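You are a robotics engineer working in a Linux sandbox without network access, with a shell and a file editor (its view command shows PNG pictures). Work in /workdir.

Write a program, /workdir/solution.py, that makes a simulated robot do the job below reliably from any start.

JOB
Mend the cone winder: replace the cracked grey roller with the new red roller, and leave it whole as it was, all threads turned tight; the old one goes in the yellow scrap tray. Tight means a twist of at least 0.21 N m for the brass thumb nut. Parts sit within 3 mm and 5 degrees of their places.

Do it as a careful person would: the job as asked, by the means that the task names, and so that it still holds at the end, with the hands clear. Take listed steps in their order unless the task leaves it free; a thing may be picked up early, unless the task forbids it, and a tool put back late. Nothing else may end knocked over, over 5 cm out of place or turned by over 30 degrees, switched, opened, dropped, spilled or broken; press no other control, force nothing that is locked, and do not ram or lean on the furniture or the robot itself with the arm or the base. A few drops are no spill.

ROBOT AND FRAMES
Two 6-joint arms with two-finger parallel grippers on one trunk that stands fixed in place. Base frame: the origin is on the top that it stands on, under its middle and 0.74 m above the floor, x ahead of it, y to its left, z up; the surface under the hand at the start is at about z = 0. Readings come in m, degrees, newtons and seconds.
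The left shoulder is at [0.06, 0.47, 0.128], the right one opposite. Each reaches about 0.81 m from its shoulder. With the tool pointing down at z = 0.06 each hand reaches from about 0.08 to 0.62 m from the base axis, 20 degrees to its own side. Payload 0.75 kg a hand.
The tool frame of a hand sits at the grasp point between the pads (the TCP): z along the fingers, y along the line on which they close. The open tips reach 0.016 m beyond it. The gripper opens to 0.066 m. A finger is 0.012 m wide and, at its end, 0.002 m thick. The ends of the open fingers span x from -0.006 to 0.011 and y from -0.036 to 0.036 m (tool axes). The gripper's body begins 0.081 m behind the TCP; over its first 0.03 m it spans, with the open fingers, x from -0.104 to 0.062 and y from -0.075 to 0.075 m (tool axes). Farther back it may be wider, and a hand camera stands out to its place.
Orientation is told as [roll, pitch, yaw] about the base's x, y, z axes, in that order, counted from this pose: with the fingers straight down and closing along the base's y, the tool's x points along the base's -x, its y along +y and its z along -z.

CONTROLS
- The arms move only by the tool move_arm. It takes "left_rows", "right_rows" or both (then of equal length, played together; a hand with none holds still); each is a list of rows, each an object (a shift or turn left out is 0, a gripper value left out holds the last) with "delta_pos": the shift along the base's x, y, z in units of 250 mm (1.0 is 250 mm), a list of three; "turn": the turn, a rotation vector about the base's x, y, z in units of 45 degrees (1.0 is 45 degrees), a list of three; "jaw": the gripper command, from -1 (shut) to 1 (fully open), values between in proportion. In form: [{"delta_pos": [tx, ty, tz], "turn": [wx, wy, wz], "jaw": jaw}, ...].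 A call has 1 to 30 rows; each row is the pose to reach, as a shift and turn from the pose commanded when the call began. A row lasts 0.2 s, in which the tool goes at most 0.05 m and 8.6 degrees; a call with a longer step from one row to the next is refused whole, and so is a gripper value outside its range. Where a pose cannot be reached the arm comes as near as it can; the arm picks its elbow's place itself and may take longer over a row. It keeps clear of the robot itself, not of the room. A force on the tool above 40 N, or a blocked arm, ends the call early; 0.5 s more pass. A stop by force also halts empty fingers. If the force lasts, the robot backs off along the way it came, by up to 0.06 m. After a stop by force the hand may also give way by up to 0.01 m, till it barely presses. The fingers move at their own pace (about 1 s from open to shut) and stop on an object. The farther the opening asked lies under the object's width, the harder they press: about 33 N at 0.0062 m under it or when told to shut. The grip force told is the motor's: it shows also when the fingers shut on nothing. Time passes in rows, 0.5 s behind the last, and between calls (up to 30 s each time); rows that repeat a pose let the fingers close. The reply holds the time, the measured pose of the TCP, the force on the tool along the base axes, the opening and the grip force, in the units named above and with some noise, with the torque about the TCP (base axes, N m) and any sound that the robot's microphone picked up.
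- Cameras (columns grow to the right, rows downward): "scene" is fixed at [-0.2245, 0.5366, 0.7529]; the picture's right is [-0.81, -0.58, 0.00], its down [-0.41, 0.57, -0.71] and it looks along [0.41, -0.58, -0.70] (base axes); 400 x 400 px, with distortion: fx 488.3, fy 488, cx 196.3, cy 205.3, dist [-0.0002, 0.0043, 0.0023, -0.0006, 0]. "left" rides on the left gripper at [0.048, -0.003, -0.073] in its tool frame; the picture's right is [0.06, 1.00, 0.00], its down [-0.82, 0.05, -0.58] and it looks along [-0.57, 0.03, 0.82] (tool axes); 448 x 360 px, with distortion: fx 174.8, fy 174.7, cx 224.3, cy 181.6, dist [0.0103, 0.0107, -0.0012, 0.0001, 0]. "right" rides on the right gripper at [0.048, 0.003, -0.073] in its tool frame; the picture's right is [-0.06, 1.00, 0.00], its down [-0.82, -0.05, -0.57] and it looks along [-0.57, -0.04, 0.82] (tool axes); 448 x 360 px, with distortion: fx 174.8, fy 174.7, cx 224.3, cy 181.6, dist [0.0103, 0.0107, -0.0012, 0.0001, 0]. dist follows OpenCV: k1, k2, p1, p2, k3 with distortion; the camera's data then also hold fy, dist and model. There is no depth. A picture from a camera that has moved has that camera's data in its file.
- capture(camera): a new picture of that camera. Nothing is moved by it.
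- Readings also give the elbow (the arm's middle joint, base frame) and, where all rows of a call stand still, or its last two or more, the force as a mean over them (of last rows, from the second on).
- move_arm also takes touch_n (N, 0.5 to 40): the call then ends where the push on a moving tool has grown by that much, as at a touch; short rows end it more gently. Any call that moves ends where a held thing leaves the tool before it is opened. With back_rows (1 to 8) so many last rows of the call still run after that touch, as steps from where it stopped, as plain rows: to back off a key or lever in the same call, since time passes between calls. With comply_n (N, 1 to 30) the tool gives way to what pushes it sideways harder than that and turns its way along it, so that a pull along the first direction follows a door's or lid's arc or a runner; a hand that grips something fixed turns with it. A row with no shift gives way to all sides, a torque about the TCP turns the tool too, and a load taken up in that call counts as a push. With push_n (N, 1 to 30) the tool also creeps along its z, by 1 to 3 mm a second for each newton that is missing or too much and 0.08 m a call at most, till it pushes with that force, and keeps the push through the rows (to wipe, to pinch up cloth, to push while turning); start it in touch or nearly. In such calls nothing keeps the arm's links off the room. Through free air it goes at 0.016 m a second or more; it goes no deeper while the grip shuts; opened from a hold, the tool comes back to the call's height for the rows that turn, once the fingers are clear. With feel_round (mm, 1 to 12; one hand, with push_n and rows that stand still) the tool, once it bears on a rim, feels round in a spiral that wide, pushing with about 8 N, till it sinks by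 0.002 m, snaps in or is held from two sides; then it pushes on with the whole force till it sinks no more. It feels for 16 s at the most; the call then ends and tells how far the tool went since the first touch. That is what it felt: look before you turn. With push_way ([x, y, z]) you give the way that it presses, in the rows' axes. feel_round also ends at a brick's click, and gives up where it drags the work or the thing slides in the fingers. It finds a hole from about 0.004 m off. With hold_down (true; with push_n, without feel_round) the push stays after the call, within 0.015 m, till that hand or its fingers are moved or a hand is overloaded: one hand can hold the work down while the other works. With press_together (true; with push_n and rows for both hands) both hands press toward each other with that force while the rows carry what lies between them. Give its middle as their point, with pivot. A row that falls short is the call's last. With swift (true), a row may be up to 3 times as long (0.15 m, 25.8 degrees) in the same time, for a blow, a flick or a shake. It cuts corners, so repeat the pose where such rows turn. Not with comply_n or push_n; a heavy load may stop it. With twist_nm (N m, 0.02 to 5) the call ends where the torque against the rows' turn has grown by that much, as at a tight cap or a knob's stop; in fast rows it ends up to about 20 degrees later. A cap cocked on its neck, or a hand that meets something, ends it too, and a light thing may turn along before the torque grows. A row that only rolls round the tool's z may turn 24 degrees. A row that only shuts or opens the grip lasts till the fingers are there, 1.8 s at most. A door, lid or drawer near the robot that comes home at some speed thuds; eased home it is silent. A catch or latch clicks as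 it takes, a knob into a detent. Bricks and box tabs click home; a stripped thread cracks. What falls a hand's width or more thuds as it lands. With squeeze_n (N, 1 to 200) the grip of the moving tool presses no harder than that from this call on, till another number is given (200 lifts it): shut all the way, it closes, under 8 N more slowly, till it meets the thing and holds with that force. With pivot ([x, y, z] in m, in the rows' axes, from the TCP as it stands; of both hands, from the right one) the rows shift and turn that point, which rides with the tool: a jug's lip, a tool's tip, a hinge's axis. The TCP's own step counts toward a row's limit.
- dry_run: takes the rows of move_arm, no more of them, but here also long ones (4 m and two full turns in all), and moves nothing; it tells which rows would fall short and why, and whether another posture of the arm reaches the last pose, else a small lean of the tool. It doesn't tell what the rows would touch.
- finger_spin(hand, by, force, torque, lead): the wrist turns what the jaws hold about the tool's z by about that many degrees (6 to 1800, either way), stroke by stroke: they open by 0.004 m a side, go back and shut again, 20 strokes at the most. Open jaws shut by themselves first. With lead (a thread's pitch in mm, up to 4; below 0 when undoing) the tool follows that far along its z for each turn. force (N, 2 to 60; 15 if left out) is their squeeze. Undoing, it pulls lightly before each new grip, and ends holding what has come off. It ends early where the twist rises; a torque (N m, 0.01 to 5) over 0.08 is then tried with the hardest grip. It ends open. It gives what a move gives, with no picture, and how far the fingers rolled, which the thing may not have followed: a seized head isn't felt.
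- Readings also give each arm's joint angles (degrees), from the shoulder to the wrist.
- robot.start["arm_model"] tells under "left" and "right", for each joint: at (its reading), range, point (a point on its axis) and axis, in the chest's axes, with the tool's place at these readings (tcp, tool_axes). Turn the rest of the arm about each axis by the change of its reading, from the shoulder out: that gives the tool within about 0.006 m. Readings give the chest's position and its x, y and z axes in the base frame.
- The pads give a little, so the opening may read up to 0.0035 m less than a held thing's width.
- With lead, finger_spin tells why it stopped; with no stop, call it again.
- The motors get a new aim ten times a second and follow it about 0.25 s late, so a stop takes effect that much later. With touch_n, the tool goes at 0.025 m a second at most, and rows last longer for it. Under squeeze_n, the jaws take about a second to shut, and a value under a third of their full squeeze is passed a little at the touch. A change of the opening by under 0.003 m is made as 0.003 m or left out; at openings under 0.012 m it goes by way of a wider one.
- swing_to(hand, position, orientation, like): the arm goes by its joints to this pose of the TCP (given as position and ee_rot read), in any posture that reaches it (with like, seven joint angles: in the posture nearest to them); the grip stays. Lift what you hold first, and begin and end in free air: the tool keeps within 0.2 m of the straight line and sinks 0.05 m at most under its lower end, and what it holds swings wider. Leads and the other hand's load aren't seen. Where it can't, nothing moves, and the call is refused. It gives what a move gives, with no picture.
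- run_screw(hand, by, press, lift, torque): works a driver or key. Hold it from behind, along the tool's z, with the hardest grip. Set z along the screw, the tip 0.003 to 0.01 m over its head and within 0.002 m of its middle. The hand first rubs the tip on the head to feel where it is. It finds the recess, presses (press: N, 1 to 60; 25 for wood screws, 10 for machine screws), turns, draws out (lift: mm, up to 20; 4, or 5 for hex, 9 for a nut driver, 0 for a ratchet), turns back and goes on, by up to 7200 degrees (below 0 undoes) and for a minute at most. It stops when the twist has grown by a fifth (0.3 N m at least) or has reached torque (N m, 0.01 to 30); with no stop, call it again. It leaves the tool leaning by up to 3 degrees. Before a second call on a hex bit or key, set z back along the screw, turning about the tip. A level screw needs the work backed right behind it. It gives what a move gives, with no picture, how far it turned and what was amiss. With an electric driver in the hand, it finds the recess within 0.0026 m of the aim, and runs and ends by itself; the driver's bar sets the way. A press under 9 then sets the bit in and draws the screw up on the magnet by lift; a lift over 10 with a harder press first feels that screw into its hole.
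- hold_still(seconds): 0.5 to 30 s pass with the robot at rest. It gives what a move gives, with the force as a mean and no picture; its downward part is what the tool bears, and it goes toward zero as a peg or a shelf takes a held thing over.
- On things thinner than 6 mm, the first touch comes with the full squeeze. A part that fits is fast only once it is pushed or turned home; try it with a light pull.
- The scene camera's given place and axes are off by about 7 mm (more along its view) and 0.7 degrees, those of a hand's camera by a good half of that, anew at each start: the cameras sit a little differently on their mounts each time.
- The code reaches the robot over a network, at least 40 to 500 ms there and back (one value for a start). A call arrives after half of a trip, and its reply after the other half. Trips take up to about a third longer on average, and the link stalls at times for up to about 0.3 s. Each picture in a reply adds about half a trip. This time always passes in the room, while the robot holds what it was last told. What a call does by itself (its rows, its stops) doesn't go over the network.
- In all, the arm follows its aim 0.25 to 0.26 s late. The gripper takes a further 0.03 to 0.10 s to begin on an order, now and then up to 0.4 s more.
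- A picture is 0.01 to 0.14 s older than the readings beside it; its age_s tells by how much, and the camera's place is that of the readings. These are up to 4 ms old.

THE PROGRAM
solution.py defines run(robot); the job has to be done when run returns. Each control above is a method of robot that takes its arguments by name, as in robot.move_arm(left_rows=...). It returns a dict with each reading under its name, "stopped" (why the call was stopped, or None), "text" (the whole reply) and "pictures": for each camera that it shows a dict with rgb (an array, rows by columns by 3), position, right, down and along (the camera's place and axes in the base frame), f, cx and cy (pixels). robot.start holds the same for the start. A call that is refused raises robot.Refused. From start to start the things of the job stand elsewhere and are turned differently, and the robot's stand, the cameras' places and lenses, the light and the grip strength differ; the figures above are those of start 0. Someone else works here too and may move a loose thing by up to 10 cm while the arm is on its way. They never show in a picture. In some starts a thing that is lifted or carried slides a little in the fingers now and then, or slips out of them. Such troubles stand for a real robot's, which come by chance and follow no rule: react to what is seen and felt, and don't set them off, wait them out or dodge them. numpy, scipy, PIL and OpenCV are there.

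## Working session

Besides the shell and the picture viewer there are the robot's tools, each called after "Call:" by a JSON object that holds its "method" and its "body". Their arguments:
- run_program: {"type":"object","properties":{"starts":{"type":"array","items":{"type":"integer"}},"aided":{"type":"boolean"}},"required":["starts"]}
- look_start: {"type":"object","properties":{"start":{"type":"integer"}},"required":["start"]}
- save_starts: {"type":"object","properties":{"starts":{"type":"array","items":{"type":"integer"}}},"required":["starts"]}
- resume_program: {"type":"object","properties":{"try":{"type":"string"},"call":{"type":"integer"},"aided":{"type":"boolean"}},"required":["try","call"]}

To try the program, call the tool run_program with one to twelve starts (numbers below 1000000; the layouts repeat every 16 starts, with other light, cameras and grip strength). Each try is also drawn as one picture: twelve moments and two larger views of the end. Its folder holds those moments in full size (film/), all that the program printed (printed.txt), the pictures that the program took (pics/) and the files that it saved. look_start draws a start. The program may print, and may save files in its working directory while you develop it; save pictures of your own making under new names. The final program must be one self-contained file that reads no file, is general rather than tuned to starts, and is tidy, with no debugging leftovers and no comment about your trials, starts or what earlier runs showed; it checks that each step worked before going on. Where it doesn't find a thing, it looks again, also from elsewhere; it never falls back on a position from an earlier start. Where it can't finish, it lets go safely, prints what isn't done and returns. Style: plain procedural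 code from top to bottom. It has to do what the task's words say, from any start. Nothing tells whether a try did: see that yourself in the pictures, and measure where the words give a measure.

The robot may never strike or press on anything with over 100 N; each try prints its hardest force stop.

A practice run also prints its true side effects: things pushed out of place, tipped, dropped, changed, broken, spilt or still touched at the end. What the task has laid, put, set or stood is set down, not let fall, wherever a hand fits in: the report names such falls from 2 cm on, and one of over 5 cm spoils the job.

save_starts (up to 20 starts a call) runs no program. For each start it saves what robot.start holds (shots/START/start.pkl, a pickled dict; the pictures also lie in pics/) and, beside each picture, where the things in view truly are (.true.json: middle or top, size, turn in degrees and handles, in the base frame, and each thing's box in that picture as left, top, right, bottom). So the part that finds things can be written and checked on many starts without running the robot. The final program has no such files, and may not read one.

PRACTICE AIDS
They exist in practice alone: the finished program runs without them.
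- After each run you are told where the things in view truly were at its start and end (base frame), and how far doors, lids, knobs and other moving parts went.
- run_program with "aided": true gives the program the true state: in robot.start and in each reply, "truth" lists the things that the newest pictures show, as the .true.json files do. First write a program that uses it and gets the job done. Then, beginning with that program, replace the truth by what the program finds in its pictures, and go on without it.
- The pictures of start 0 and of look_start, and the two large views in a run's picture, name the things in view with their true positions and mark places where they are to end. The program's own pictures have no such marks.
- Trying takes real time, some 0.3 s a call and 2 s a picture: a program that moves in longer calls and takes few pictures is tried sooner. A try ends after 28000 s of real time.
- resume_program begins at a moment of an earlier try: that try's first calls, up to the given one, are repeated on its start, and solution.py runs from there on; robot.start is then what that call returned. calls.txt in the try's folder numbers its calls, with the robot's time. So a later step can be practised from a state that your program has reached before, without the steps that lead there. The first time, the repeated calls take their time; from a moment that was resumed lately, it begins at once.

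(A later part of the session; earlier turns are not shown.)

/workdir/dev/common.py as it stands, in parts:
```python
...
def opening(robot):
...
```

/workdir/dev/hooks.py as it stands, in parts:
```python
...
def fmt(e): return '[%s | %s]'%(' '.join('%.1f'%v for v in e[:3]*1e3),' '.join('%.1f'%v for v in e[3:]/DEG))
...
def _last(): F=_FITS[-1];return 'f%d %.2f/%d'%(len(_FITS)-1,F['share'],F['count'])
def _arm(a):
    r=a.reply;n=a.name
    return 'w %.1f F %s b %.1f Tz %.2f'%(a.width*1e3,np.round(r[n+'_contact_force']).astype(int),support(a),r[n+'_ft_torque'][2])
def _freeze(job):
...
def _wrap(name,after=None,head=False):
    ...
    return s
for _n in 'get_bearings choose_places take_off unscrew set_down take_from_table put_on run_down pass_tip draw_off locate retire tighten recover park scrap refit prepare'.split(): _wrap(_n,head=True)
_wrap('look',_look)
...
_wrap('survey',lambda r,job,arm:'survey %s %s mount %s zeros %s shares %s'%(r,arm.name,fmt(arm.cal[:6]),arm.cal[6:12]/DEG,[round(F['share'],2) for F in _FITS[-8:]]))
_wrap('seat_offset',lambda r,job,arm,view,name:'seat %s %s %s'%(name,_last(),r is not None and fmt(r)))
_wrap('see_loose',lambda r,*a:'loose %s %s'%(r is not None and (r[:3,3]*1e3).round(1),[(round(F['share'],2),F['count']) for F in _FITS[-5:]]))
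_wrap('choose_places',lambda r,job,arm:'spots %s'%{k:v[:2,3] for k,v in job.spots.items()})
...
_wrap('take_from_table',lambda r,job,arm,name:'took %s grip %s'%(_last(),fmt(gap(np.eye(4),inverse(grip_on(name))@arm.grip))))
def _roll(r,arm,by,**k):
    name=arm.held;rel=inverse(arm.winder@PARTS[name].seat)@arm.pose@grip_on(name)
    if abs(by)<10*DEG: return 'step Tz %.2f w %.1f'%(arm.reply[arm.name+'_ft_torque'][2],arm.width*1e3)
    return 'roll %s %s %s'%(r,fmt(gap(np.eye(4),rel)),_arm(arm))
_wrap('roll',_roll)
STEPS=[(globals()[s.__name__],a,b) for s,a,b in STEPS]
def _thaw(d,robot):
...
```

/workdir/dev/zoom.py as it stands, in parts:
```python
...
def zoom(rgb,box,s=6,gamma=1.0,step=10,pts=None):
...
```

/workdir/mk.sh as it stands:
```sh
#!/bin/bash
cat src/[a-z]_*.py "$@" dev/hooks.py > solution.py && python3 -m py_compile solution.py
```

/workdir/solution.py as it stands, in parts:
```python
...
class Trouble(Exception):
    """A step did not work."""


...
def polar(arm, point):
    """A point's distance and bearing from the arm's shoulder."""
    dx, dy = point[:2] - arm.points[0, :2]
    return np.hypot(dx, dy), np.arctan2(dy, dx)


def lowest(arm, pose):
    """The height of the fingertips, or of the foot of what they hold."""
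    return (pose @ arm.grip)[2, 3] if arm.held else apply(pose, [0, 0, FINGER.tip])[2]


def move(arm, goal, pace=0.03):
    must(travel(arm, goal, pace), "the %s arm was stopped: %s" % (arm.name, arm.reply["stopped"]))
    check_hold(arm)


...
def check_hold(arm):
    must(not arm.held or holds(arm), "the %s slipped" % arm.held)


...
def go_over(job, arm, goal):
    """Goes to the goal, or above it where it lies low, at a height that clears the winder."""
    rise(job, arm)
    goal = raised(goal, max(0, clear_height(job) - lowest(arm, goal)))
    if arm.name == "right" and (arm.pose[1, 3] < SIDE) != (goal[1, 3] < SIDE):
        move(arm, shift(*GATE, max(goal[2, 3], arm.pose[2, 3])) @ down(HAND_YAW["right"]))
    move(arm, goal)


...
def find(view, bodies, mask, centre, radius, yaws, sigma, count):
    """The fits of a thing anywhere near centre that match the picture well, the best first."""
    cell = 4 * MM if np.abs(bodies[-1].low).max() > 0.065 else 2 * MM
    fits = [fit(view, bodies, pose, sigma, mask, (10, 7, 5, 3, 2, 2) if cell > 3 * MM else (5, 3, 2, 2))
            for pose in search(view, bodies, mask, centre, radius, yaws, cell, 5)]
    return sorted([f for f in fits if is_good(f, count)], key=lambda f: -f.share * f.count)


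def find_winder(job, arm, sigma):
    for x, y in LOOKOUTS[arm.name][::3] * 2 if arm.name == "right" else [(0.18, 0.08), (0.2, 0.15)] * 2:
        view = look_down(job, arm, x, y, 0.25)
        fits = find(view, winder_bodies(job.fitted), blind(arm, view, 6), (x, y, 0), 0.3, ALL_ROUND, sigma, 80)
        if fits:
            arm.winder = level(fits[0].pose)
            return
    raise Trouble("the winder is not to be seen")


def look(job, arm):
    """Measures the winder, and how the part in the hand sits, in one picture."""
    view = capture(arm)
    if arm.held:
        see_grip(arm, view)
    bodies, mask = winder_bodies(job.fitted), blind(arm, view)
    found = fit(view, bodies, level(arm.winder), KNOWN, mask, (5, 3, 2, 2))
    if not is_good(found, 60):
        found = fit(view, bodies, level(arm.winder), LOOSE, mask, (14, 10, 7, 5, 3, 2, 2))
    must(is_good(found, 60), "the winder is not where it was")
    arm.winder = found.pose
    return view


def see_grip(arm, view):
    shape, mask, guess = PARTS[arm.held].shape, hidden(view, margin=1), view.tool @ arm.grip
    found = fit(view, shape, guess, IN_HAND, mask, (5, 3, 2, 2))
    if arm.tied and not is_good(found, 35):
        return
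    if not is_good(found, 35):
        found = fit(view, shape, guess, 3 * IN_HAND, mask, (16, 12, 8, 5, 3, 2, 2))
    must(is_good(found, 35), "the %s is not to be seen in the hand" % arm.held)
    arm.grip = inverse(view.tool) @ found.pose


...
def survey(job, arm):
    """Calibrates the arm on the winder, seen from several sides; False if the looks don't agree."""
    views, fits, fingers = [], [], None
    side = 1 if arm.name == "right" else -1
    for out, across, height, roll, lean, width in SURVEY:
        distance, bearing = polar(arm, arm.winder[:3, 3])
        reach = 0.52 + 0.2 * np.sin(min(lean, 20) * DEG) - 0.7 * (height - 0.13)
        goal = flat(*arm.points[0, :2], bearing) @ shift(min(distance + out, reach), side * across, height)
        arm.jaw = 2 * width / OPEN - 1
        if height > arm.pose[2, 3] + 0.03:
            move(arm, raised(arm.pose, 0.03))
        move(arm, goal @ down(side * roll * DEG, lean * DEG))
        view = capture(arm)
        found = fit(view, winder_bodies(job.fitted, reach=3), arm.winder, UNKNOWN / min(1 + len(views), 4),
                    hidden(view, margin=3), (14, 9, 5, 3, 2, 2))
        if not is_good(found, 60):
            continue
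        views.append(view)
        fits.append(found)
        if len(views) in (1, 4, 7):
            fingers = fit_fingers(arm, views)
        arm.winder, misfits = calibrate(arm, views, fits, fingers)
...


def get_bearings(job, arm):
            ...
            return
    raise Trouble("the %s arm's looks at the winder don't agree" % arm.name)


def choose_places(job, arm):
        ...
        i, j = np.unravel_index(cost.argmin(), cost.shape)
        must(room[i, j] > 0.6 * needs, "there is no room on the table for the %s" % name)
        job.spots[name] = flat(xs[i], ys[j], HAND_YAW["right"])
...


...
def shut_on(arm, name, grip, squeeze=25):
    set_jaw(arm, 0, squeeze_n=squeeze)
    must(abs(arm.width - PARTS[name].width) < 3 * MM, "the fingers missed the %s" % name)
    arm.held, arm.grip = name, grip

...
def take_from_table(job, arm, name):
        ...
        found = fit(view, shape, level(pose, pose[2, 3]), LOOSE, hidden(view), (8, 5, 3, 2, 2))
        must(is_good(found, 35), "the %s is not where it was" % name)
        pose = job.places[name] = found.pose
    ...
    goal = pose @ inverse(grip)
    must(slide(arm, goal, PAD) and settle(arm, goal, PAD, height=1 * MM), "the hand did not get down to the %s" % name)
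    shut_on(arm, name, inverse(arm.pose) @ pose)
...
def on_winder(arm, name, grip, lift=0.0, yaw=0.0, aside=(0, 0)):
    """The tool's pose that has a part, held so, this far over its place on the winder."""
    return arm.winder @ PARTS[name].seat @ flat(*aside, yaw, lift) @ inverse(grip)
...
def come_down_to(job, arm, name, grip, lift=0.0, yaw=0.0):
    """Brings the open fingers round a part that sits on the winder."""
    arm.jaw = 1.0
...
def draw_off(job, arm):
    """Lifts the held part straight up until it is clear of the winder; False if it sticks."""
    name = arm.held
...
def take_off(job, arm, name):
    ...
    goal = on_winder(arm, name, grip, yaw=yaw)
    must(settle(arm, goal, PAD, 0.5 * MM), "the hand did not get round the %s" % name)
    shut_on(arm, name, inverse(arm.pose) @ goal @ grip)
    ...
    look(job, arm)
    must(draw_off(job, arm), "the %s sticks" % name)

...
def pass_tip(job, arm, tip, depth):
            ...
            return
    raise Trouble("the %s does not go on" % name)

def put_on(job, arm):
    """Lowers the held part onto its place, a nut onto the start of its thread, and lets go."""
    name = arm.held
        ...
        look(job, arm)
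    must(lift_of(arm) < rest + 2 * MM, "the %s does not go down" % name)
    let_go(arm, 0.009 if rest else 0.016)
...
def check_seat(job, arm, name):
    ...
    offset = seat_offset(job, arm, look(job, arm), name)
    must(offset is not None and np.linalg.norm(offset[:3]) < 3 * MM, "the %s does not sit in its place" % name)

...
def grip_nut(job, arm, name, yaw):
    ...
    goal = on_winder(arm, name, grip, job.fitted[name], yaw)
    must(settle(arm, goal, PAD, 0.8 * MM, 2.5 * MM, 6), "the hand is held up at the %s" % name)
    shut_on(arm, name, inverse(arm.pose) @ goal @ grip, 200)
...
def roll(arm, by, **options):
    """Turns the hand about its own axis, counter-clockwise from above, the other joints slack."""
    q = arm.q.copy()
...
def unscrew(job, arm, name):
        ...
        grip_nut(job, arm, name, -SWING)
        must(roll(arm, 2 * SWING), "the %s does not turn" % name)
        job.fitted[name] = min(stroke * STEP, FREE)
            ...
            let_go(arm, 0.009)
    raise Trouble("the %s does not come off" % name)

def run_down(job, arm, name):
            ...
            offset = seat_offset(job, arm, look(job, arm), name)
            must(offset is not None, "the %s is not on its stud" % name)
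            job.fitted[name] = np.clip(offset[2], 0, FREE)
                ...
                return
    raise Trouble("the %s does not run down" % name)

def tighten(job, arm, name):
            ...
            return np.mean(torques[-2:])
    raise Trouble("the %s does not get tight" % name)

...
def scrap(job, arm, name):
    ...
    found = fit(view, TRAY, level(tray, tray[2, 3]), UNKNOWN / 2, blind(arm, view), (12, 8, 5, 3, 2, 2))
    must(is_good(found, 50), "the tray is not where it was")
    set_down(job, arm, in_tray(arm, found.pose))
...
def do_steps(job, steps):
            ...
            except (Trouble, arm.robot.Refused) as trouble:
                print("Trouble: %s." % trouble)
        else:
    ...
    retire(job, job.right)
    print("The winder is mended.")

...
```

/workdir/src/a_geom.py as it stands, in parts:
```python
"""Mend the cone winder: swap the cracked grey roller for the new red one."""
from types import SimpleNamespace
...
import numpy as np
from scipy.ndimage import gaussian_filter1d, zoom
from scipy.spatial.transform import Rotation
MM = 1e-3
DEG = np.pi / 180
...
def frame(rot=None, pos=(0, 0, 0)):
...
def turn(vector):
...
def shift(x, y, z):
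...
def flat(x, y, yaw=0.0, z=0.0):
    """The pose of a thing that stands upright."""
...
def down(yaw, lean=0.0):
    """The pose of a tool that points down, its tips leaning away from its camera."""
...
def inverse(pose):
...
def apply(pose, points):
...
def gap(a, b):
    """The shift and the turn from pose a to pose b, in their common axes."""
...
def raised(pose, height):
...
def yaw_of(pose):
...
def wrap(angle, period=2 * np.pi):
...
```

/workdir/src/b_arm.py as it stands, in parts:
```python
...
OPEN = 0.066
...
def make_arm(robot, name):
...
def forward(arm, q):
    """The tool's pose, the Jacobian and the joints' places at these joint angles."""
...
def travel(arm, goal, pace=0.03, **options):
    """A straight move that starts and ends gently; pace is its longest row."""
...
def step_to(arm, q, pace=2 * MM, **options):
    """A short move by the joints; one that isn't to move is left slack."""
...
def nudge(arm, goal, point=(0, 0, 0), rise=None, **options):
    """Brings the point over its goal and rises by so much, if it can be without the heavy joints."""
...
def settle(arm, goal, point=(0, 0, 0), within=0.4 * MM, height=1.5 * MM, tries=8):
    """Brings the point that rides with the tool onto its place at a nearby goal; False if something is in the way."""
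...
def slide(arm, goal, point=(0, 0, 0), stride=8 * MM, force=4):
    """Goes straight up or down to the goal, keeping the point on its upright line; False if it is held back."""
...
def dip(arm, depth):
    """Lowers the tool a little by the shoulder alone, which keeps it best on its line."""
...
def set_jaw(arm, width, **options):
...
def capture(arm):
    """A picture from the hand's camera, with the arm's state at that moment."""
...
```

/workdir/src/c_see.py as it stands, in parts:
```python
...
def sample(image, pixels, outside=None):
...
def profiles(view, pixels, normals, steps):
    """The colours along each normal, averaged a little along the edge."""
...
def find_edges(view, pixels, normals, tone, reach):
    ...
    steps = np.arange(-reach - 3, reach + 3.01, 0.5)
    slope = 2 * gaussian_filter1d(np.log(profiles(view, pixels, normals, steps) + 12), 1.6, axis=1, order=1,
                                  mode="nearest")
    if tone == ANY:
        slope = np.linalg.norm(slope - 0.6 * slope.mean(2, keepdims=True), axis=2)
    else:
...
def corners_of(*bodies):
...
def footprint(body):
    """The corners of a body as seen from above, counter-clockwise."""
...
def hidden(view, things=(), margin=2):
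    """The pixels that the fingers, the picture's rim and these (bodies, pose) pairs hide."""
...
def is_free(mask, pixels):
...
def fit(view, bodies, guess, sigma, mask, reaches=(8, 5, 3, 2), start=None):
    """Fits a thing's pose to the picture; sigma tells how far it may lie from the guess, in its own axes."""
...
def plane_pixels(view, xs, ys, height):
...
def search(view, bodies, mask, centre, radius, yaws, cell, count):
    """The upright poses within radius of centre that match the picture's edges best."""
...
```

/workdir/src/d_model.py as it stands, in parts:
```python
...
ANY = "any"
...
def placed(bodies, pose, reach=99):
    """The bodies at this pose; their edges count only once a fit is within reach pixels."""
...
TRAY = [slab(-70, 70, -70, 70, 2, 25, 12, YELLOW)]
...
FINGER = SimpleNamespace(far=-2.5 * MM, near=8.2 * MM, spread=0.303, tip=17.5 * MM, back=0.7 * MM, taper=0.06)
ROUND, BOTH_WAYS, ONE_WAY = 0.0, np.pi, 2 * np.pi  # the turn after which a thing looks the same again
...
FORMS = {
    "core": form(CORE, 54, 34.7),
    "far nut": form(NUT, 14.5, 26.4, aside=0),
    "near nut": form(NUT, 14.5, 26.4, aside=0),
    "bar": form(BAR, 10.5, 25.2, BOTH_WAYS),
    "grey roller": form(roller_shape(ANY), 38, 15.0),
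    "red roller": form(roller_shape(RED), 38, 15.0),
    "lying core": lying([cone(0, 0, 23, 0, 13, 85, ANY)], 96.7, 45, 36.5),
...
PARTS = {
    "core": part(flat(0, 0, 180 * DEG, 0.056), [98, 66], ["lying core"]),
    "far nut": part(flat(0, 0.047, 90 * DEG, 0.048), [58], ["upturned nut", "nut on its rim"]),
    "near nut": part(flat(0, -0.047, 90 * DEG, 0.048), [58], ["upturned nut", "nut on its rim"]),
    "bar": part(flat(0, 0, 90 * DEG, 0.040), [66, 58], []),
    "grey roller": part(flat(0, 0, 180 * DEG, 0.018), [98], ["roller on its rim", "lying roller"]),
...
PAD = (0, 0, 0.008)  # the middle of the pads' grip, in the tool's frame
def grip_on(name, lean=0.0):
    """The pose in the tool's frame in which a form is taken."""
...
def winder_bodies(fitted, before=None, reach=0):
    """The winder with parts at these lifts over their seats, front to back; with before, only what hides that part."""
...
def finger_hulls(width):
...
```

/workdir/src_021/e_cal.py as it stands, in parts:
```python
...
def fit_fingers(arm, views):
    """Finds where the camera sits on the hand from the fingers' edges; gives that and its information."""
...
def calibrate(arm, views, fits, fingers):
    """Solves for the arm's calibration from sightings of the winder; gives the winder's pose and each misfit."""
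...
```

```bash
cd /workdir && sed -i 's/from scipy.ndimage import gaussian_filter1d, zoom/from scipy import ndimage/' src/a_geom.py && python3 - <<'EOF'
s=open('src/c_see.py').read()
old=s[s.index("    slope = 2 * gaussian_filter1d"):s.index("    if tone == ANY:\n        slope")]
s=s.replace(old,'''    light = np.log(profiles(view, pixels, normals, steps) + 12)
    slope = 2 * ndimage.gaussian_filter1d(light, 1.6, axis=1, order=1, mode="nearest")
''')
open('src/c_see.py','w').write(s)
EOF
cat > src/f_job.py <<'EOF'
# ---------------------------------------------------------------- getting about

class Trouble(Exception):
    """A step did not work."""


def must(worked, why):
    if not worked:
        raise Trouble(why)


HAND_YAW = {"left": -90 * DEG, "right": 90 * DEG}  # keeps the gripper's long side off the far edge of the table
LOOKOUTS = {"right": [(0.18, -0.15), (0.19, -0.3), (0.33, -0.5), (0.18, -0.02)],
            "left": [(0.18, 0.24), (0.18, 0.08), (0.25, 0.33)]}
GATE = (0.19, -0.31)   # the way between the winder and the right arm's side of the table
SIDE = -0.42           # where that side begins


def polar(arm, point):
    """A point's distance and bearing from the arm's shoulder."""
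    dx, dy = point[:2] - arm.points[0, :2]
    return np.hypot(dx, dy), np.arctan2(dy, dx)


def apart(a, b):
    return np.hypot(*(a[:2, 3] - b[:2, 3]))


def lowest(arm, pose):
    """The height of the fingertips, or of the foot of what they hold."""
    return (pose @ arm.grip)[2, 3] if arm.held else apply(pose, [0, 0, FINGER.tip])[2]


def holds(arm):
    return abs(arm.width - FORMS[arm.held].width) < 4 * MM


def check_hold(arm):
    must(not arm.held or holds(arm), "the %s slipped" % arm.held)


def move(arm, goal, pace=0.03):
    arrived = travel(arm, goal, pace)
    check_hold(arm)
    must(arrived, "the %s arm was stopped: %s" % (arm.name, arm.reply["stopped"]))


def clear_height(job):
    return 0.155 if "core" in job.fitted else 0.115


def go_over(job, arm, goal):
    """Goes to the goal, or above it where it lies low, at a height that clears the winder."""
    missing = clear_height(job) - lowest(arm, arm.pose)
    if missing > 5 * MM:
        move(arm, raised(arm.pose, missing), 0.015)
    goal = raised(goal, max(0, clear_height(job) - lowest(arm, goal)))
    stops = [goal]
    if arm.name == "right" and (arm.pose[1, 3] < SIDE) != (goal[1, 3] < SIDE):
        stops.insert(0, shift(*GATE, max(goal[2, 3], arm.pose[2, 3])) @ down(HAND_YAW["right"]))
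    for stop in stops:
        if abs(yaw_of(stop) - yaw_of(arm.pose)) > 150 * DEG:  # the wrist can't roll right round
            move(arm, shift(*(stop + arm.pose)[:3, 3] / 2) @ down((yaw_of(stop) + yaw_of(arm.pose)) / 2))
        move(arm, stop)


def look_down(job, arm, x, y, height=0.22):
    go_over(job, arm, shift(x, y, height) @ down(HAND_YAW[arm.name], -10 * DEG))
    return capture(arm)


def retire(job, arm):
    x, y = (0.25, 0.35) if arm.name == "left" else (0.24, -0.39)
    go_over(job, arm, shift(x, y, 0.24) @ down(HAND_YAW[arm.name] / 2))


# ---------------------------------------------------------------- finding the winder

ALL_ROUND = np.arange(-180, 180, 5) * DEG
UNKNOWN = np.r_[[20 * MM] * 2, 15 * MM, [4 * DEG] * 2, 6 * DEG]    # how far a thing may lie from a guess
LOOSE = np.r_[[8 * MM] * 2, 4 * MM, [1 * DEG] * 2, 6 * DEG]
ASTRAY = np.r_[[8 * MM] * 2, 10 * MM, [2 * DEG] * 2, 6 * DEG]
KNOWN = np.r_[[3 * MM] * 2, 1.5 * MM, [0.3 * DEG] * 2, 1 * DEG]
SEATED = np.r_[[0.7 * MM] * 2, 5 * MM, [1 * DEG] * 2, 2 * DEG]
IN_HAND = np.r_[4 * MM, 0.5 * MM, 1.5 * MM, 0.5 * DEG, 1.5 * DEG, 0.5 * DEG]


def level(pose, height=0.0):
    return flat(*pose[:2, 3], yaw_of(pose), height)


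def blind(arm, view, margin=2):
    return hidden(view, [(FORMS[arm.held].shape, view.tool @ arm.grip)] if arm.held else [], margin)


def is_good(found, count):
    return found.share > 0.6 and found.count >= count


def find(view, bodies, mask, centre, radius, period, sigma, count):
    """The fits of a thing anywhere near centre that match the picture well, the best first."""
    cell = 4 * MM if np.abs(bodies[-1].low).max() > 0.065 else 2 * MM
    yaws = np.arange(0, max(period, DEG), 5 * DEG)
    fits = [fit(view, bodies, pose, sigma, mask, (10, 7, 5, 3, 2, 2) if cell > 3 * MM else (5, 3, 2, 2))
            for pose in search(view, bodies, mask, centre, radius, yaws, cell, 5)]
    return sorted([f for f in fits if is_good(f, count)], key=lambda f: -f.share * f.count)


def find_winder(job, arm, sigma):
    for x, y in LOOKOUTS[arm.name][::3] * 2 if arm.name == "right" else [(0.18, 0.08), (0.2, 0.15)] * 2:
        view = look_down(job, arm, x, y, 0.25)
        fits = find(view, winder_bodies(job.fitted), blind(arm, view, 6), (x, y, 0), 0.3, ONE_WAY, sigma, 80)
        if fits:
            arm.winder = level(fits[0].pose)
            return
    raise Trouble("the winder is not to be seen")


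def see_grip(arm, view):
    """Measures how the part in the hand sits; on the winder it may be too hidden for that."""
    check_hold(arm)
    shape, mask, guess = FORMS[arm.held].shape, hidden(view, margin=1), view.tool @ arm.grip
    found = fit(view, shape, guess, IN_HAND, mask, (5, 3, 2, 2))
    if arm.tied and not is_good(found, 35):
        return
    if not is_good(found, 35):
        found = fit(view, shape, guess, 3 * IN_HAND, mask, (16, 12, 8, 5, 3, 2, 2))
    must(is_good(found, 35), "the %s is not to be seen in the hand" % arm.held)
    arm.grip = inverse(view.tool) @ found.pose


def look(job, arm):
    """Measures the winder, and how the part in the hand sits, in one picture."""
    view = capture(arm)
    if arm.held:
        see_grip(arm, view)
    bodies, mask = winder_bodies(job.fitted), blind(arm, view)
    found = fit(view, bodies, level(arm.winder), KNOWN, mask, (5, 3, 2, 2))
    if not is_good(found, 60):
        found = fit(view, bodies, level(arm.winder), LOOSE, mask, (14, 10, 7, 5, 3, 2, 2))
    must(is_good(found, 60), "the winder is not where it was")
    arm.winder = found.pose
    return view


def seat_offset(job, arm, name, lifts):
    """How far a part is seen from its place on the winder, at about one of these lifts; None if it isn't there."""
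    view = look(job, arm)
    mask = hidden(view, [(winder_bodies(job.fitted, name), arm.winder)])
    seat = arm.winder @ PARTS[name].seat
    fits = [fit(view, FORMS[name].shape, raised(seat, lift), SEATED, mask, (7, 5, 3, 2, 2)) for lift in lifts]
    found = max(fits, key=lambda f: f.share * f.count)
    return gap(seat, found.pose) if is_good(found, 20) else None


# Looks that calibrate an arm: outward from the pin, sideways, height, roll, lean and opening.
SURVEY = [(-0.06, 0, 0.19, 0, -12, 0.066), (-0.1, 0, 0.13, 0, 0, 0.05), (-0.09, -0.03, 0.175, 35, 0, 0.04),
          (-0.02, 0, 0.18, -45, 0, 0.066), (0.02, 0, 0.185, -85, 0, 0.05), (0, 0, 0.185, -110, -15, 0.066),
          (-0.05, 0, 0.22, -30, 10, 0.033), (-0.02, 0, 0.18, 0, 25, 0.066)]


def survey(job, arm):
    """Calibrates the arm on the winder, seen from several sides; False if the looks don't agree."""
    views, fits, fingers = [], [], None
    side = 1 if arm.name == "right" else -1
    for out, across, height, roll, lean, width in SURVEY:
        distance, bearing = polar(arm, arm.winder[:3, 3])
        reach = 0.52 + 0.2 * np.sin(min(lean, 20) * DEG) - 0.7 * (height - 0.13)
        goal = flat(*arm.points[0, :2], bearing) @ shift(min(distance + out, reach), side * across, height)
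        arm.jaw = 2 * width / OPEN - 1
        if height > arm.pose[2, 3] + 0.03:
            move(arm, raised(arm.pose, 0.03))
        move(arm, goal @ down(side * roll * DEG, lean * DEG))
        view = capture(arm)
        found = fit(view, winder_bodies(job.fitted, reach=3), arm.winder, UNKNOWN / min(1 + len(views), 4),
                    hidden(view, margin=3), (14, 9, 5, 3, 2, 2))
        if not is_good(found, 60):
            continue
        views.append(view)
        fits.append(found)
        if len(views) in (1, 4, 7):
            fingers = fit_fingers(arm, views)
        arm.winder, misfits = calibrate(arm, views, fits, fingers)
    return len(views) >= 6 and misfits[1:].max() < 8


# ---------------------------------------------------------------- things on the table

# Where the parts that come off are best put down, the room that each needs, and what it takes up along x and y.
SPOTS = {"far nut": (0.27, -0.46, 0.04, 0.016, 0.016), "near nut": (0.33, -0.46, 0.04, 0.016, 0.016),
         "bar": (0.26, -0.56, 0.07, 0.016, 0.06), "core": (0.36, -0.57, 0.07, 0.024, 0.024),
         "turning": (0.48, -0.6, 0.085, 0, 0)}


def choose_spots(job, arm):
    """Picks bare patches of table on the right arm's side: one for each part, and one to right a fallen part on."""
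    cell = 4 * MM
    xs, ys = np.arange(0.1, 0.65, cell), np.arange(-0.8, -0.3, cell)
    gx, gy = np.meshgrid(xs, ys, indexing="ij")
    distance = np.hypot(gx - arm.points[0, 0], gy - arm.points[0, 1])
    wanted = (distance > 0.2) & (distance < 0.46) & (gx > 0.22) & (gy < SIDE - 0.035)
    bare = np.zeros(gx.shape, np.uint8)
    for x, y in [(0.32, -0.45), (0.38, -0.58)]:
        view = look_down(job, arm, x, y)
        pixels = plane_pixels(view, xs, ys, 0.0)
        light = np.log(cv2.GaussianBlur(sample(view.image, pixels), (0, 0), 0.8) + 10)
        hue, seen = light - light.mean(2, keepdims=True), is_free(hidden(view, margin=4), pixels)
        usual = np.median(hue[seen & wanted], axis=0)
        bare |= seen & (np.linalg.norm(hue - usual, axis=2) < 0.5 * np.linalg.norm(usual) + 0.02)
    for name, (x, y, needs, half_x, half_y) in SPOTS.items():
        room = cv2.distanceTransform(bare, cv2.DIST_L2, 5) * cell
        if name == "turning":  # the hand leans far over toward +y
            room = np.minimum(room, np.roll(room, -int(0.12 / cell), axis=1))
        cost = np.hypot(gx - x, gy - y) + 20 * np.maximum(needs - room, 0) + 9 * ~wanted
        i, j = np.unravel_index(cost.argmin(), cost.shape)
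        must(room[i, j] > 0.03, "there is no room on the table")
        job.spots[name] = flat(xs[i], ys[j], HAND_YAW["right"])
        bare[(np.abs(gx - xs[i]) < half_x) & (np.abs(gy - ys[j]) < half_y)] = 0


def find_tray(job, arm):
    for x, y in LOOKOUTS[arm.name] * 2:
        view = look_down(job, arm, x, y)
        fits = find(view, TRAY, blind(arm, view, 3), (x, y, 0), 0.22, np.pi / 2, LOOSE, 50)
        if fits:
            return fits[0].pose
    raise Trouble("the tray is not to be seen")


def see_loose(job, view, name, near, radius):
    """The forms and poses in which a part is seen near a place, the likeliest first."""
    others = [pose for other, (_, pose) in job.places.items() if other != name]
    sightings = []
    for kind in [name] + PARTS[name].falls:
        each = FORMS[kind]
        for found in find(view, each.shape, hidden(view), near, radius, each.period, ASTRAY, 25):
            if -0.01 < found.pose[2, 3] < 0.04 and all(apart(found.pose, other) > 0.02 for other in others):
                sightings.append((found.share + (0.03 if kind == name else 0), kind, found.pose))
    return [sighting[1:] for sighting in sorted(sightings, key=lambda sighting: -sighting[0])]


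def opening_for(kind):
    return FORMS[kind].width + (0.02 if "core" in kind else 0.016)


def clearance(job, arm, name, tool, width):
    """How far the fingers, at this pose and on their way down to it, stay from the winder and the other parts."""
    points = [ndimage.zoom(hull.reshape(2, 2, 2, 3), (5, 3, 2, 1), order=1) for hull in finger_hulls(width)]
    points = apply(tool, np.reshape(points, (-1, 3)))
    bodies = placed(winder_bodies(job.fitted), arm.winder)
    for other, (kind, pose) in job.places.items():
        bodies += placed(FORMS[kind].shape, pose) if other != name else []
    least = np.inf
    for each in bodies:
        ring = footprint(each) @ [1, 1j]
        sides = np.roll(ring, -1) - ring
        outside = -((points @ [1, 1j, 0] - ring[:, None]) * (np.abs(sides) / sides)[:, None]).imag
        least = min(least, np.maximum(outside.max(0), points[:, 2] - corners_of(each)[:, 2].max()).min())
    return least


def reach_for(job, arm, name, kind, pose):
    """The tool's pose that takes a loose part from above with room for the fingers; None if there is no room."""
    each, usual = FORMS[kind], HAND_YAW[arm.name]
    middle = usual * 2 / 3  # of the yaws that the wrist reaches all over this side
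    turns = sorted(np.arange(-90, 90, 15) * DEG, key=lambda by: abs(middle + by - usual))
    best, goal = -2 * MM, None
    for by in turns if each.period == ROUND else [wrap(yaw_of(pose) - middle, np.pi)]:
        tool = flat(*apply(pose, [0, 0, each.hold])[:2], middle + by, pose[2, 3]) @ inverse(grip_on(kind))
        room = min(clearance(job, arm, name, raised(tool, 2 * MM), opening_for(kind)), 3 * MM)
        if room > best:
            best, goal = room, tool
    return goal


def close_in(job, arm, name, kind, pose):
    """Comes down over a sighting, looking closer and closer; False if it doesn't hold good."""
    for above in (0.06, 0.03):
        goal = reach_for(job, arm, name, kind, pose)
        if goal is None:
            return False
        if above > 0.05 or abs(yaw_of(goal) - yaw_of(arm.pose)) > 10 * DEG:
            go_over(job, arm, goal)
        arm.jaw = 2 * opening_for(kind) / OPEN - 1
        move(arm, raised(goal, above))
        sightings = see_loose(job, capture(arm), name, pose[:3, 3], 0.016)
        if not sightings:
            return False
        kind, pose = sightings[0]
    job.places[name] = kind, pose
    return True


def locate(job, arm, name):
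    """Looks for a loose part where it was last, then from all over this arm's side, and ends close above it."""
    lookouts = [(x, y, 0.2) for x, y in LOOKOUTS[arm.name]] * 2
    if name in job.places:
        x, y = job.places[name][1][:2, 3]
        lookouts = [(x, y, 0.14), (x, y, 0.2)] + sorted(lookouts[:len(lookouts) // 2],
                                                         key=lambda at: np.hypot(at[0] - x, at[1] - y))
    for x, y, height in lookouts:
        arm.jaw = 1.0
        for kind, pose in see_loose(job, look_down(job, arm, x, y, height), name, (x, y, 0.0), 0.22)[:2]:
            if close_in(job, arm, name, kind, pose):
                return job.places[name]
    raise Trouble("the %s is not to be seen" % name)


# ---------------------------------------------------------------- taking and setting down

TURNING_LEAN = -40 * DEG  # a quarter turn from this lean keeps the gripper off the table


def shut_on(arm, kind, grip, squeeze=25):
    before = arm.width
    set_jaw(arm, 0, squeeze_n=squeeze)
    if abs(arm.width - FORMS[kind].width) > 3 * MM:
        set_jaw(arm, before)
        raise Trouble("the fingers missed the %s" % kind)
    arm.held, arm.grip = kind, grip


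def let_go(arm, margin=0.016):
    set_jaw(arm, FORMS[arm.held].width + margin)
    arm.held, arm.tied = None, False


def foot(arm):
    return arm.grip[:3, 3]


def take_from_table(job, arm, name):
    """Takes a loose part from above; one that lies ready on the turning spot is taken with the hand leaning."""
    kind, pose = locate(job, arm, name)
    each, spot = FORMS[kind], job.spots["turning"]
    goal = reach_for(job, arm, name, kind, pose)
    must(goal is not None, "there is no room for the fingers beside the %s" % name)
    pose = level(pose, pose[2, 3]) if each.period == ONE_WAY else goal @ grip_on(kind)
    if kind != name and apart(pose, spot) < 0.025 and abs(yaw_of(pose) - yaw_of(spot)) < 20 * DEG:
        move(arm, raised(pose @ inverse(grip_on(kind, TURNING_LEAN)), 0.025))
        view = capture(arm)
        found = fit(view, each.shape, pose, LOOSE, hidden(view), (8, 5, 3, 2, 2))
        must(is_good(found, 35), "the %s is not where it was" % name)
        pose = level(found.pose, found.pose[2, 3])
        goal = pose @ inverse(grip_on(kind, TURNING_LEAN))
    must(slide(arm, goal, PAD) and settle(arm, goal, PAD, height=1 * MM), "the hand did not get down to the %s" % name)
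    shut_on(arm, kind, inverse(arm.pose) @ pose)
    arm.grip[1, 3] = 0
    del job.places[name]
    move(arm, raised(arm.pose, 0.02), 0.01)
    see_grip(arm, capture(arm))


def set_down(job, arm, name, spot):
    """Lowers the held part onto a spot until it rests there, lets go and draws back."""
    go_over(job, arm, spot @ inverse(arm.grip))
    move(arm, raised(spot, 0.02) @ inverse(arm.grip), 0.02)
    see_grip(arm, capture(arm))
    move(arm, raised(spot, 0.008) @ inverse(arm.grip), 0.005)
    slide(arm, raised(spot, -10 * MM) @ inverse(arm.grip), foot(arm), 3.5 * MM, 2.5)
    job.places[name] = arm.held, level(arm.pose @ arm.grip, spot[2, 3])
    let_go(arm)
    move(arm, raised(arm.pose, 0.035), 0.01)


def check_place(job, arm, name):
    kind, pose = job.places[name]
    view = capture(arm)
    found = fit(view, FORMS[kind].shape, pose, LOOSE, hidden(view), (8, 5, 3, 2, 2))
    must(is_good(found, 30), "the %s is not where it was put" % name)
    job.places[name] = kind, found.pose


def lay_on_turning_spot(job, arm, name):
    """Lays a fallen part ready for turning or, where the hand has taken it leaning, gives it a quarter turn."""
    spot = job.spots["turning"]
    if abs(arm.grip[2, 2]) < np.cos(TURNING_LEAN / 2):
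        spot = spot @ frame(turn([0, -np.pi / 2, 0]), (0, 0, -corners_of(*FORMS[arm.held].shape)[:, 0].min()))
    set_down(job, arm, name, spot)


# ---------------------------------------------------------------- parts on the winder

def on_winder(arm, name, grip, lift=0.0, yaw=0.0, aside=(0, 0)):
    """The tool's pose that has a part, held so, this far over its place on the winder."""
    return arm.winder @ PARTS[name].seat @ flat(*aside, yaw, lift) @ inverse(grip)


def over_seat(arm):
    """The held part's pose, seen from its place on the winder."""
    return inverse(arm.winder @ PARTS[arm.held].seat) @ arm.pose @ arm.grip


def lift_of(arm):
    return over_seat(arm)[2, 3]


def way_in(arm, name):
    """The grip on a part on the winder and its yaw; the left hand has to lean to reach that far."""
    if arm.name == "right":
        return grip_on(name), 0.0
    distance, bearing = polar(arm, arm.winder[:3, 3])
    return grip_on(name, np.interp(distance, [0.48, 0.66], [0, 38 * DEG])), bearing - yaw_of(arm.winder @ PARTS[name].seat)


def come_down_to(job, arm, name):
    """Brings the open fingers round a part that sits on the winder."""
    (grip, yaw), lift = way_in(arm, name), job.fitted[name]
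    arm.jaw = 1.0
    go_over(job, arm, on_winder(arm, name, grip, lift, yaw))
    look(job, arm)
    arm.jaw = 2 * opening_for(name) / OPEN - 1
    move(arm, on_winder(arm, name, grip, lift + 0.03, yaw))
    look(job, arm)
    must(slide(arm, on_winder(arm, name, grip, lift, yaw), PAD), "the hand did not get down to the %s" % name)


def draw_off(job, arm):
    """Lifts the held part straight up until it is clear of the winder; False if it sticks."""
    name = arm.held
    clear = (0.058 if "nut" in name else 0.098) + 8 * MM - PARTS[name].seat[2, 3]
    goal = on_winder(arm, name, arm.grip, clear, yaw_of(over_seat(arm)))
    went = slide(arm, goal, foot(arm), (3 if "nut" in name else 8) * MM, 7)
    check_hold(arm)
    if went:
        arm.tied = False
        job.fitted.pop(name, None)
        look(job, arm)
    return went


def take_off(job, arm, name):
    come_down_to(job, arm, name)
    grip, yaw = way_in(arm, name)
    goal = on_winder(arm, name, grip, job.fitted[name], yaw)
    must(settle(arm, goal, PAD, 0.5 * MM), "the hand did not get round the %s" % name)
    shut_on(arm, name, inverse(arm.pose) @ goal @ grip)
    arm.tied = True
    look(job, arm)
    must(draw_off(job, arm), "the %s sticks" % name)


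TRIES = np.array([(0, 0), (0, 0), (0, 0), (1, 0), (-1, 0), (0, 1), (0, -1), (0, 0), (1, 1), (-1, -1), (1, -1),
                  (-1, 1), (2, 0), (-2, 0)]) * 0.7 * MM


def pass_tip(job, arm, tip):
    """Lowers the held part over a tip, trying round about where it is blocked."""
    name = arm.held
    entry = tip - PARTS[name].seat[2, 3]
    if lift_of(arm) < entry - 2.5 * MM:
        return
    for aside in TRIES:
        if lift_of(arm) < entry + 2 * MM:
            dip(arm, lift_of(arm) - entry - 4 * MM)
        else:
            slide(arm, on_winder(arm, name, arm.grip, entry + 4 * MM), foot(arm))
        look(job, arm)
        settle(arm, on_winder(arm, name, arm.grip, entry + 3 * MM, 0, aside), foot(arm), 0.3 * MM)
        arm.tied = True
        dip(arm, lift_of(arm) - entry + 7 * MM)
        look(job, arm)
        if lift_of(arm) < entry - 2.8 * MM:
            return
    raise Trouble("the %s does not go on" % name)


def put_on(job, arm):
    """Lowers the held part onto its place, a nut onto the start of its thread, and lets go."""
    name = arm.held
    rest = FREE if "nut" in name else 0.0
    go_over(job, arm, on_winder(arm, name, arm.grip))
    look(job, arm)
    if rest:
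        move(arm, on_winder(arm, name, arm.grip, 0.022), 0.02)
    for tip in PARTS[name].tips:
        pass_tip(job, arm, tip)
    for _ in range(2):
        if lift_of(arm) > rest + 1 * MM:
            slide(arm, on_winder(arm, name, arm.grip, rest - 4 * MM), foot(arm), (3 if rest else 6) * MM, 6)
            look(job, arm)
    must(lift_of(arm) < 8 * MM, "the %s does not go down" % name)
    let_go(arm, 0.009 if rest else 0.016)
    job.fitted[name] = rest


def check_seat(job, arm, name):
    if lowest(arm, arm.pose) < PARTS[name].seat[2, 3] + FORMS[name].hold:
        slide(arm, raised(arm.pose, 0.02), PAD, 0.01)
    offset = seat_offset(job, arm, name, [0.0])
    must(offset is not None and np.linalg.norm(offset[:3]) < 2.5 * MM, "the %s does not sit in its place" % name)


# ---------------------------------------------------------------- the thumb nuts

SWING = 45 * DEG     # the open fingers clear the roller's pin within this roll to either side
FACET = 45 * DEG     # the turn from one of a nut's flats to the next
STEP = 0.23 * MM     # what a stroke from side to side lifts a nut
FREE = 5.5 * MM      # the length of the thread
TIGHT = 0.38         # the wrist's torque, its own friction included, at a nut that is well over 0.21 N m


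def grip_nut(job, arm, name, yaw):
    grip = grip_on(name)
    goal = on_winder(arm, name, grip, job.fitted[name], yaw)
    must(settle(arm, goal, PAD, 0.8 * MM, 2.5 * MM, 6), "the hand is held up at the %s" % name)
    shut_on(arm, name, inverse(arm.pose) @ goal @ grip, 200)
    arm.tied = True


def roll(arm, by, **options):
    """Turns the hand about its own axis, counter-clockwise from above, the other joints slack."""
    q = arm.q.copy()
    q[5] += by * np.sign(forward(arm, q)[1][5, 5])
    return step_to(arm, q, **options)


def unscrew(job, arm, name):
    come_down_to(job, arm, name)
    for stroke in range(int(job.fitted[name] / STEP) + 1, 45):
        grip_nut(job, arm, name, -SWING)
        must(roll(arm, 2 * SWING), "the %s does not turn" % name)
        job.fitted[name] = min(stroke * STEP, FREE)
        let_go(arm, 0.009)
        if stroke % 5 == 1:
            look(job, arm)
        if stroke > 24 and stroke % 3 == 0:
            grip_nut(job, arm, name, 0.0)
            look(job, arm)
            if draw_off(job, arm):
                return
            let_go(arm, 0.009)
    raise Trouble("the %s does not come off" % name)


def run_down(job, arm, name):
    """Turns a nut clockwise, stroke by stroke, until it meets the bar; gives the hand's yaw there."""
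    for stroke in range(1, 40):
        grip_nut(job, arm, name, SWING)
        free = roll(arm, -2 * SWING, twist_nm=0.25)
        yaw = yaw_of(over_seat(arm))
        let_go(arm, 0.009)
        job.fitted[name] = max(job.fitted[name] - STEP, 0)
        if stroke % 4 == 0 or not free:
            offset = seat_offset(job, arm, name, [job.fitted[name]])
            must(offset is not None, "the %s is not on its stud" % name)
            job.fitted[name] = np.clip(offset[2], 0, FREE)
            if not free and offset[2] < 1.2 * MM:
                return yaw
    raise Trouble("the %s does not run down" % name)


def tighten(job, arm, name, yaw):
    """Turns a nut on by its flats, in small steps, until two readings in a row show it tight; gives their torque."""
    job.fitted[name] = 0.0
    for _ in range(4):
        grip_nut(job, arm, name, yaw % FACET)
        torques = [0.0]
        while len(torques) < 14 and min(torques[-2:]) < TIGHT:
            goal = on_winder(arm, name, grip_on(name), 0, yaw_of(over_seat(arm)) - 2.5 * DEG)
            must(nudge(arm, goal, PAD, 0), "the hand is held up at the %s" % name)
            torques.append(arm.reply[arm.name + "_ft_torque"][2])
        yaw = yaw_of(over_seat(arm))
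        let_go(arm, 0.009)
        if min(torques[-2:]) >= TIGHT:
            return np.mean(torques[-2:])
        look(job, arm)
    raise Trouble("the %s does not get tight" % name)


# ---------------------------------------------------------------- the steps of the job

def prepare(job, arm, name):
    """Moves the other arm out of the way, finds the winder and calibrates this arm on it."""
    retire(job, job.left if arm is job.right else job.right)
    if arm is job.right:
        go_over(job, arm, shift(0.2, -0.2, 0.26) @ down(0))
    find_winder(job, arm, UNKNOWN)
    must(survey(job, arm), "the %s arm's looks at the winder don't agree" % arm.name)
    arm.jaw = 1.0
    if arm is job.right:
        choose_spots(job, arm)


def fetch(job, arm, name):
    """Gets the part into the hand from wherever it is; one that has fallen over and goes back on is righted."""
    if not arm.held and name in job.fitted:
        (unscrew if "nut" in name else take_off)(job, arm, name)
    for _ in range(7):
        if arm.held == name or arm.held and name == "grey roller":
            return
        if arm.held:
            lay_on_turning_spot(job, arm, name)
        take_from_table(job, arm, name)
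    raise Trouble("the %s does not stand upright" % name)


def park(job, arm, name):
    fetch(job, arm, name)
    set_down(job, arm, name, job.spots[name])
    check_place(job, arm, name)


def in_tray(arm, tray):
    """The held part's spot in the middle of the tray, turned so that the hand leans across its arm."""
    yaw = polar(arm, tray[:3, 3])[1] + 90 * DEG - yaw_of(inverse(arm.grip))
    return flat(*tray[:2, 3], yaw, tray[2, 3] + 4 * MM)


def scrap(job, arm, name):
    tray = find_tray(job, arm)
    fetch(job, arm, name)
    job.spots[name] = in_tray(arm, tray)
    go_over(job, arm, job.spots[name] @ inverse(arm.grip))
    view = capture(arm)
    found = fit(view, TRAY, level(tray, tray[2, 3]), UNKNOWN / 2, blind(arm, view), (12, 8, 5, 3, 2, 2))
    must(is_good(found, 50), "the tray is not where it was")
    set_down(job, arm, name, in_tray(arm, found.pose))
    check_place(job, arm, name)
    retire(job, arm)


def refit(job, arm, name):
    if arm.held or job.fitted.get(name) != 0:
        fetch(job, arm, name)
        put_on(job, arm)
    check_seat(job, arm, name)


def screw_on(job, arm, name):
    if name in job.fitted:
        come_down_to(job, arm, name)
    else:
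        fetch(job, arm, name)
        put_on(job, arm)
    torque = tighten(job, arm, name, run_down(job, arm, name))
    nudge(arm, on_winder(arm, name, grip_on(name)), PAD, 0)
    check_seat(job, arm, name)
    print("The %s is tight: the wrist read %.2f N m." % (name, torque))


def recover(job, arm, name):
    """Frees the hand from the winder, and looks where the winder is now and whether the part is on it."""
    if arm.held and not holds(arm):
        job.places[name] = name, level(arm.pose)
        let_go(arm)
    if arm.tied and ("nut" in name and name in job.fitted or not draw_off(job, arm)):
        let_go(arm, 0.009)
    if apart(arm.pose, arm.winder) > 0.15 and name not in job.fitted:
        return
    grip, yaw = way_in(arm, name)
    go_over(job, arm, on_winder(arm, name, grip, 0, yaw))
    try:
        look(job, arm)
    except Trouble:
        find_winder(job, arm, LOOSE)
        go_over(job, arm, on_winder(arm, name, grip, 0, yaw))
    if not arm.held:
        set_jaw(arm, OPEN)
        tips = PARTS[name].tips - PARTS[name].seat[2, 3]
        offset = seat_offset(job, arm, name, [0.0, FREE, *tips[tips < 0.03]])
        job.fitted.pop(name, None)
        if offset is not None:
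            job.places.pop(name, None)
            job.fitted[name] = np.clip(offset[2], 0, FREE) if "nut" in name else offset[2] * (offset[2] > 2 * MM)


def give_up(job, arm, name):
    """Leaves what the hand holds on the winder or sets it down, and takes the hand away."""
    try:
        if arm.held and holds(arm) and not arm.tied:
            set_down(job, arm, name, job.spots[name if arm is job.left else "turning"])
        if arm.held:
            let_go(arm, 0.009)
        retire(job, arm)
    except (Trouble, arm.robot.Refused) as trouble:
        print("The hand is not clear: %s." % trouble)


STEPS = [
    ("calibrate the right arm", prepare, "right", None),
    ("take off the cone core", park, "right", "core"),
    ("unscrew the far nut", park, "right", "far nut"),
    ("unscrew the near nut", park, "right", "near nut"),
    ("take off the bar", park, "right", "bar"),
    ("calibrate the left arm", prepare, "left", None),
    ("put the grey roller in the tray", scrap, "left", "grey roller"),
    ("fit the red roller", refit, "right", "red roller"),
    ("put the bar back", refit, "right", "bar"),
    ("screw the far nut tight", screw_on, "right", "far nut"),
    ("screw the near nut tight", screw_on, "right", "near nut"),
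    ("put the cone core back", refit, "right", "core"),
    ("take the hand away", lambda job, arm, name: retire(job, arm), "right", None),
]


def carry_out(job, step, arm, name):
    for attempt in range(6):
        try:
            if attempt and name:
                recover(job, arm, name)
            step(job, arm, name)
            return True
        except (Trouble, arm.robot.Refused) as trouble:
            print("Trouble: %s." % trouble)
    give_up(job, arm, name)
    return False


def run(robot):
    job = SimpleNamespace(left=make_arm(robot, "left"), right=make_arm(robot, "right"), places={}, spots={},
                          fitted={name: 0.0 for name in PARTS if name != "red roller"})
    for done, (_, step, side, name) in enumerate(STEPS):
        if not carry_out(job, step, getattr(job, side), name):
            print("Not done: %s." % "; ".join(text for text, *_ in STEPS[done:]))
            return
    print("The winder is mended.")
EOF
python3 - <<'EOF'
s=open('/workdir/dev/hooks.py').read()
s=s.replace("'get_bearings choose_places take_off","'choose_spots screw_on lay_on_turning_spot close_in give_up take_off")
s=s.replace("_wrap('seat_offset',lambda r,job,arm,view,name:","_wrap('seat_offset',lambda r,job,arm,name,lifts:")
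a=s.index("_wrap('see_loose'");b=s.index("def _roll")
s=s[:a]+'''def _loose(r,job,view,name,near,radius):
    n=5*(1+len(PARTS[name].falls));i0=len(_FITS)-n
    best=['f%d %.2f/%d z%.0f'%(i0+k,F['share'],F['count'],F['pose'][2,3]*1e3) for j in range(0,n,5) for k,F in [max(list(enumerate(_FITS[-n:]))[j:j+5],key=lambda e:e[1]['share']*(e[1]['count']>=25))]]
    return 'loose %s best %s'%([(k,(p[:3,3]*1e3).round().tolist(),round(yaw_of(p)/DEG)) for k,p in r[:2]],best)
_wrap('see_loose',_loose)
_wrap('choose_spots',lambda r,job,arm:'spots %s'%{k:v[:2,3] for k,v in job.spots.items()})
_wrap('check_place',lambda r,job,arm,name:'stands %s %s'%(_last(),fmt(gap(_FITS[-1]['guess'],_FITS[-1]['pose']))))
_wrap('take_from_table',lambda r,job,arm,name:'took %s %s grip %s w %.1f'%(arm.held,_last(),fmt(gap(np.eye(4),inverse(grip_on(arm.held))@arm.grip)),arm.width*1e3))
_wrap('dip',lambda r,arm,depth:'dip %.1f -> %s %s'%(depth*1e3,fmt(gap(np.eye(4),over_seat(arm))),_arm(arm)))
_wrap('nudge',lambda r,arm,goal,point=None,rise=None,**k:'step Tz %.2f w %.1f %s'%(arm.reply[arm.name+'_ft_torque'][2],arm.width*1e3,fmt(gap(np.eye(4),over_seat(arm)))) if arm.held and _STATES and _STATES[-1][1]=='tighten' else None)
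'''+s[b:]
s=s.replace("STEPS=[(globals()[s.__name__],a,b) for s,a,b in STEPS]","STEPS=[(t,globals().get(s.__name__,s),a,b) for t,s,a,b in STEPS]")
open('/workdir/dev/hooks.py','w').write(s)
EOF
./mk.sh && awk 'length>120{print FILENAME": "FNR}' src/*.py
```

```text
src/d_model.py: 89
src/f_job.py: 403
```

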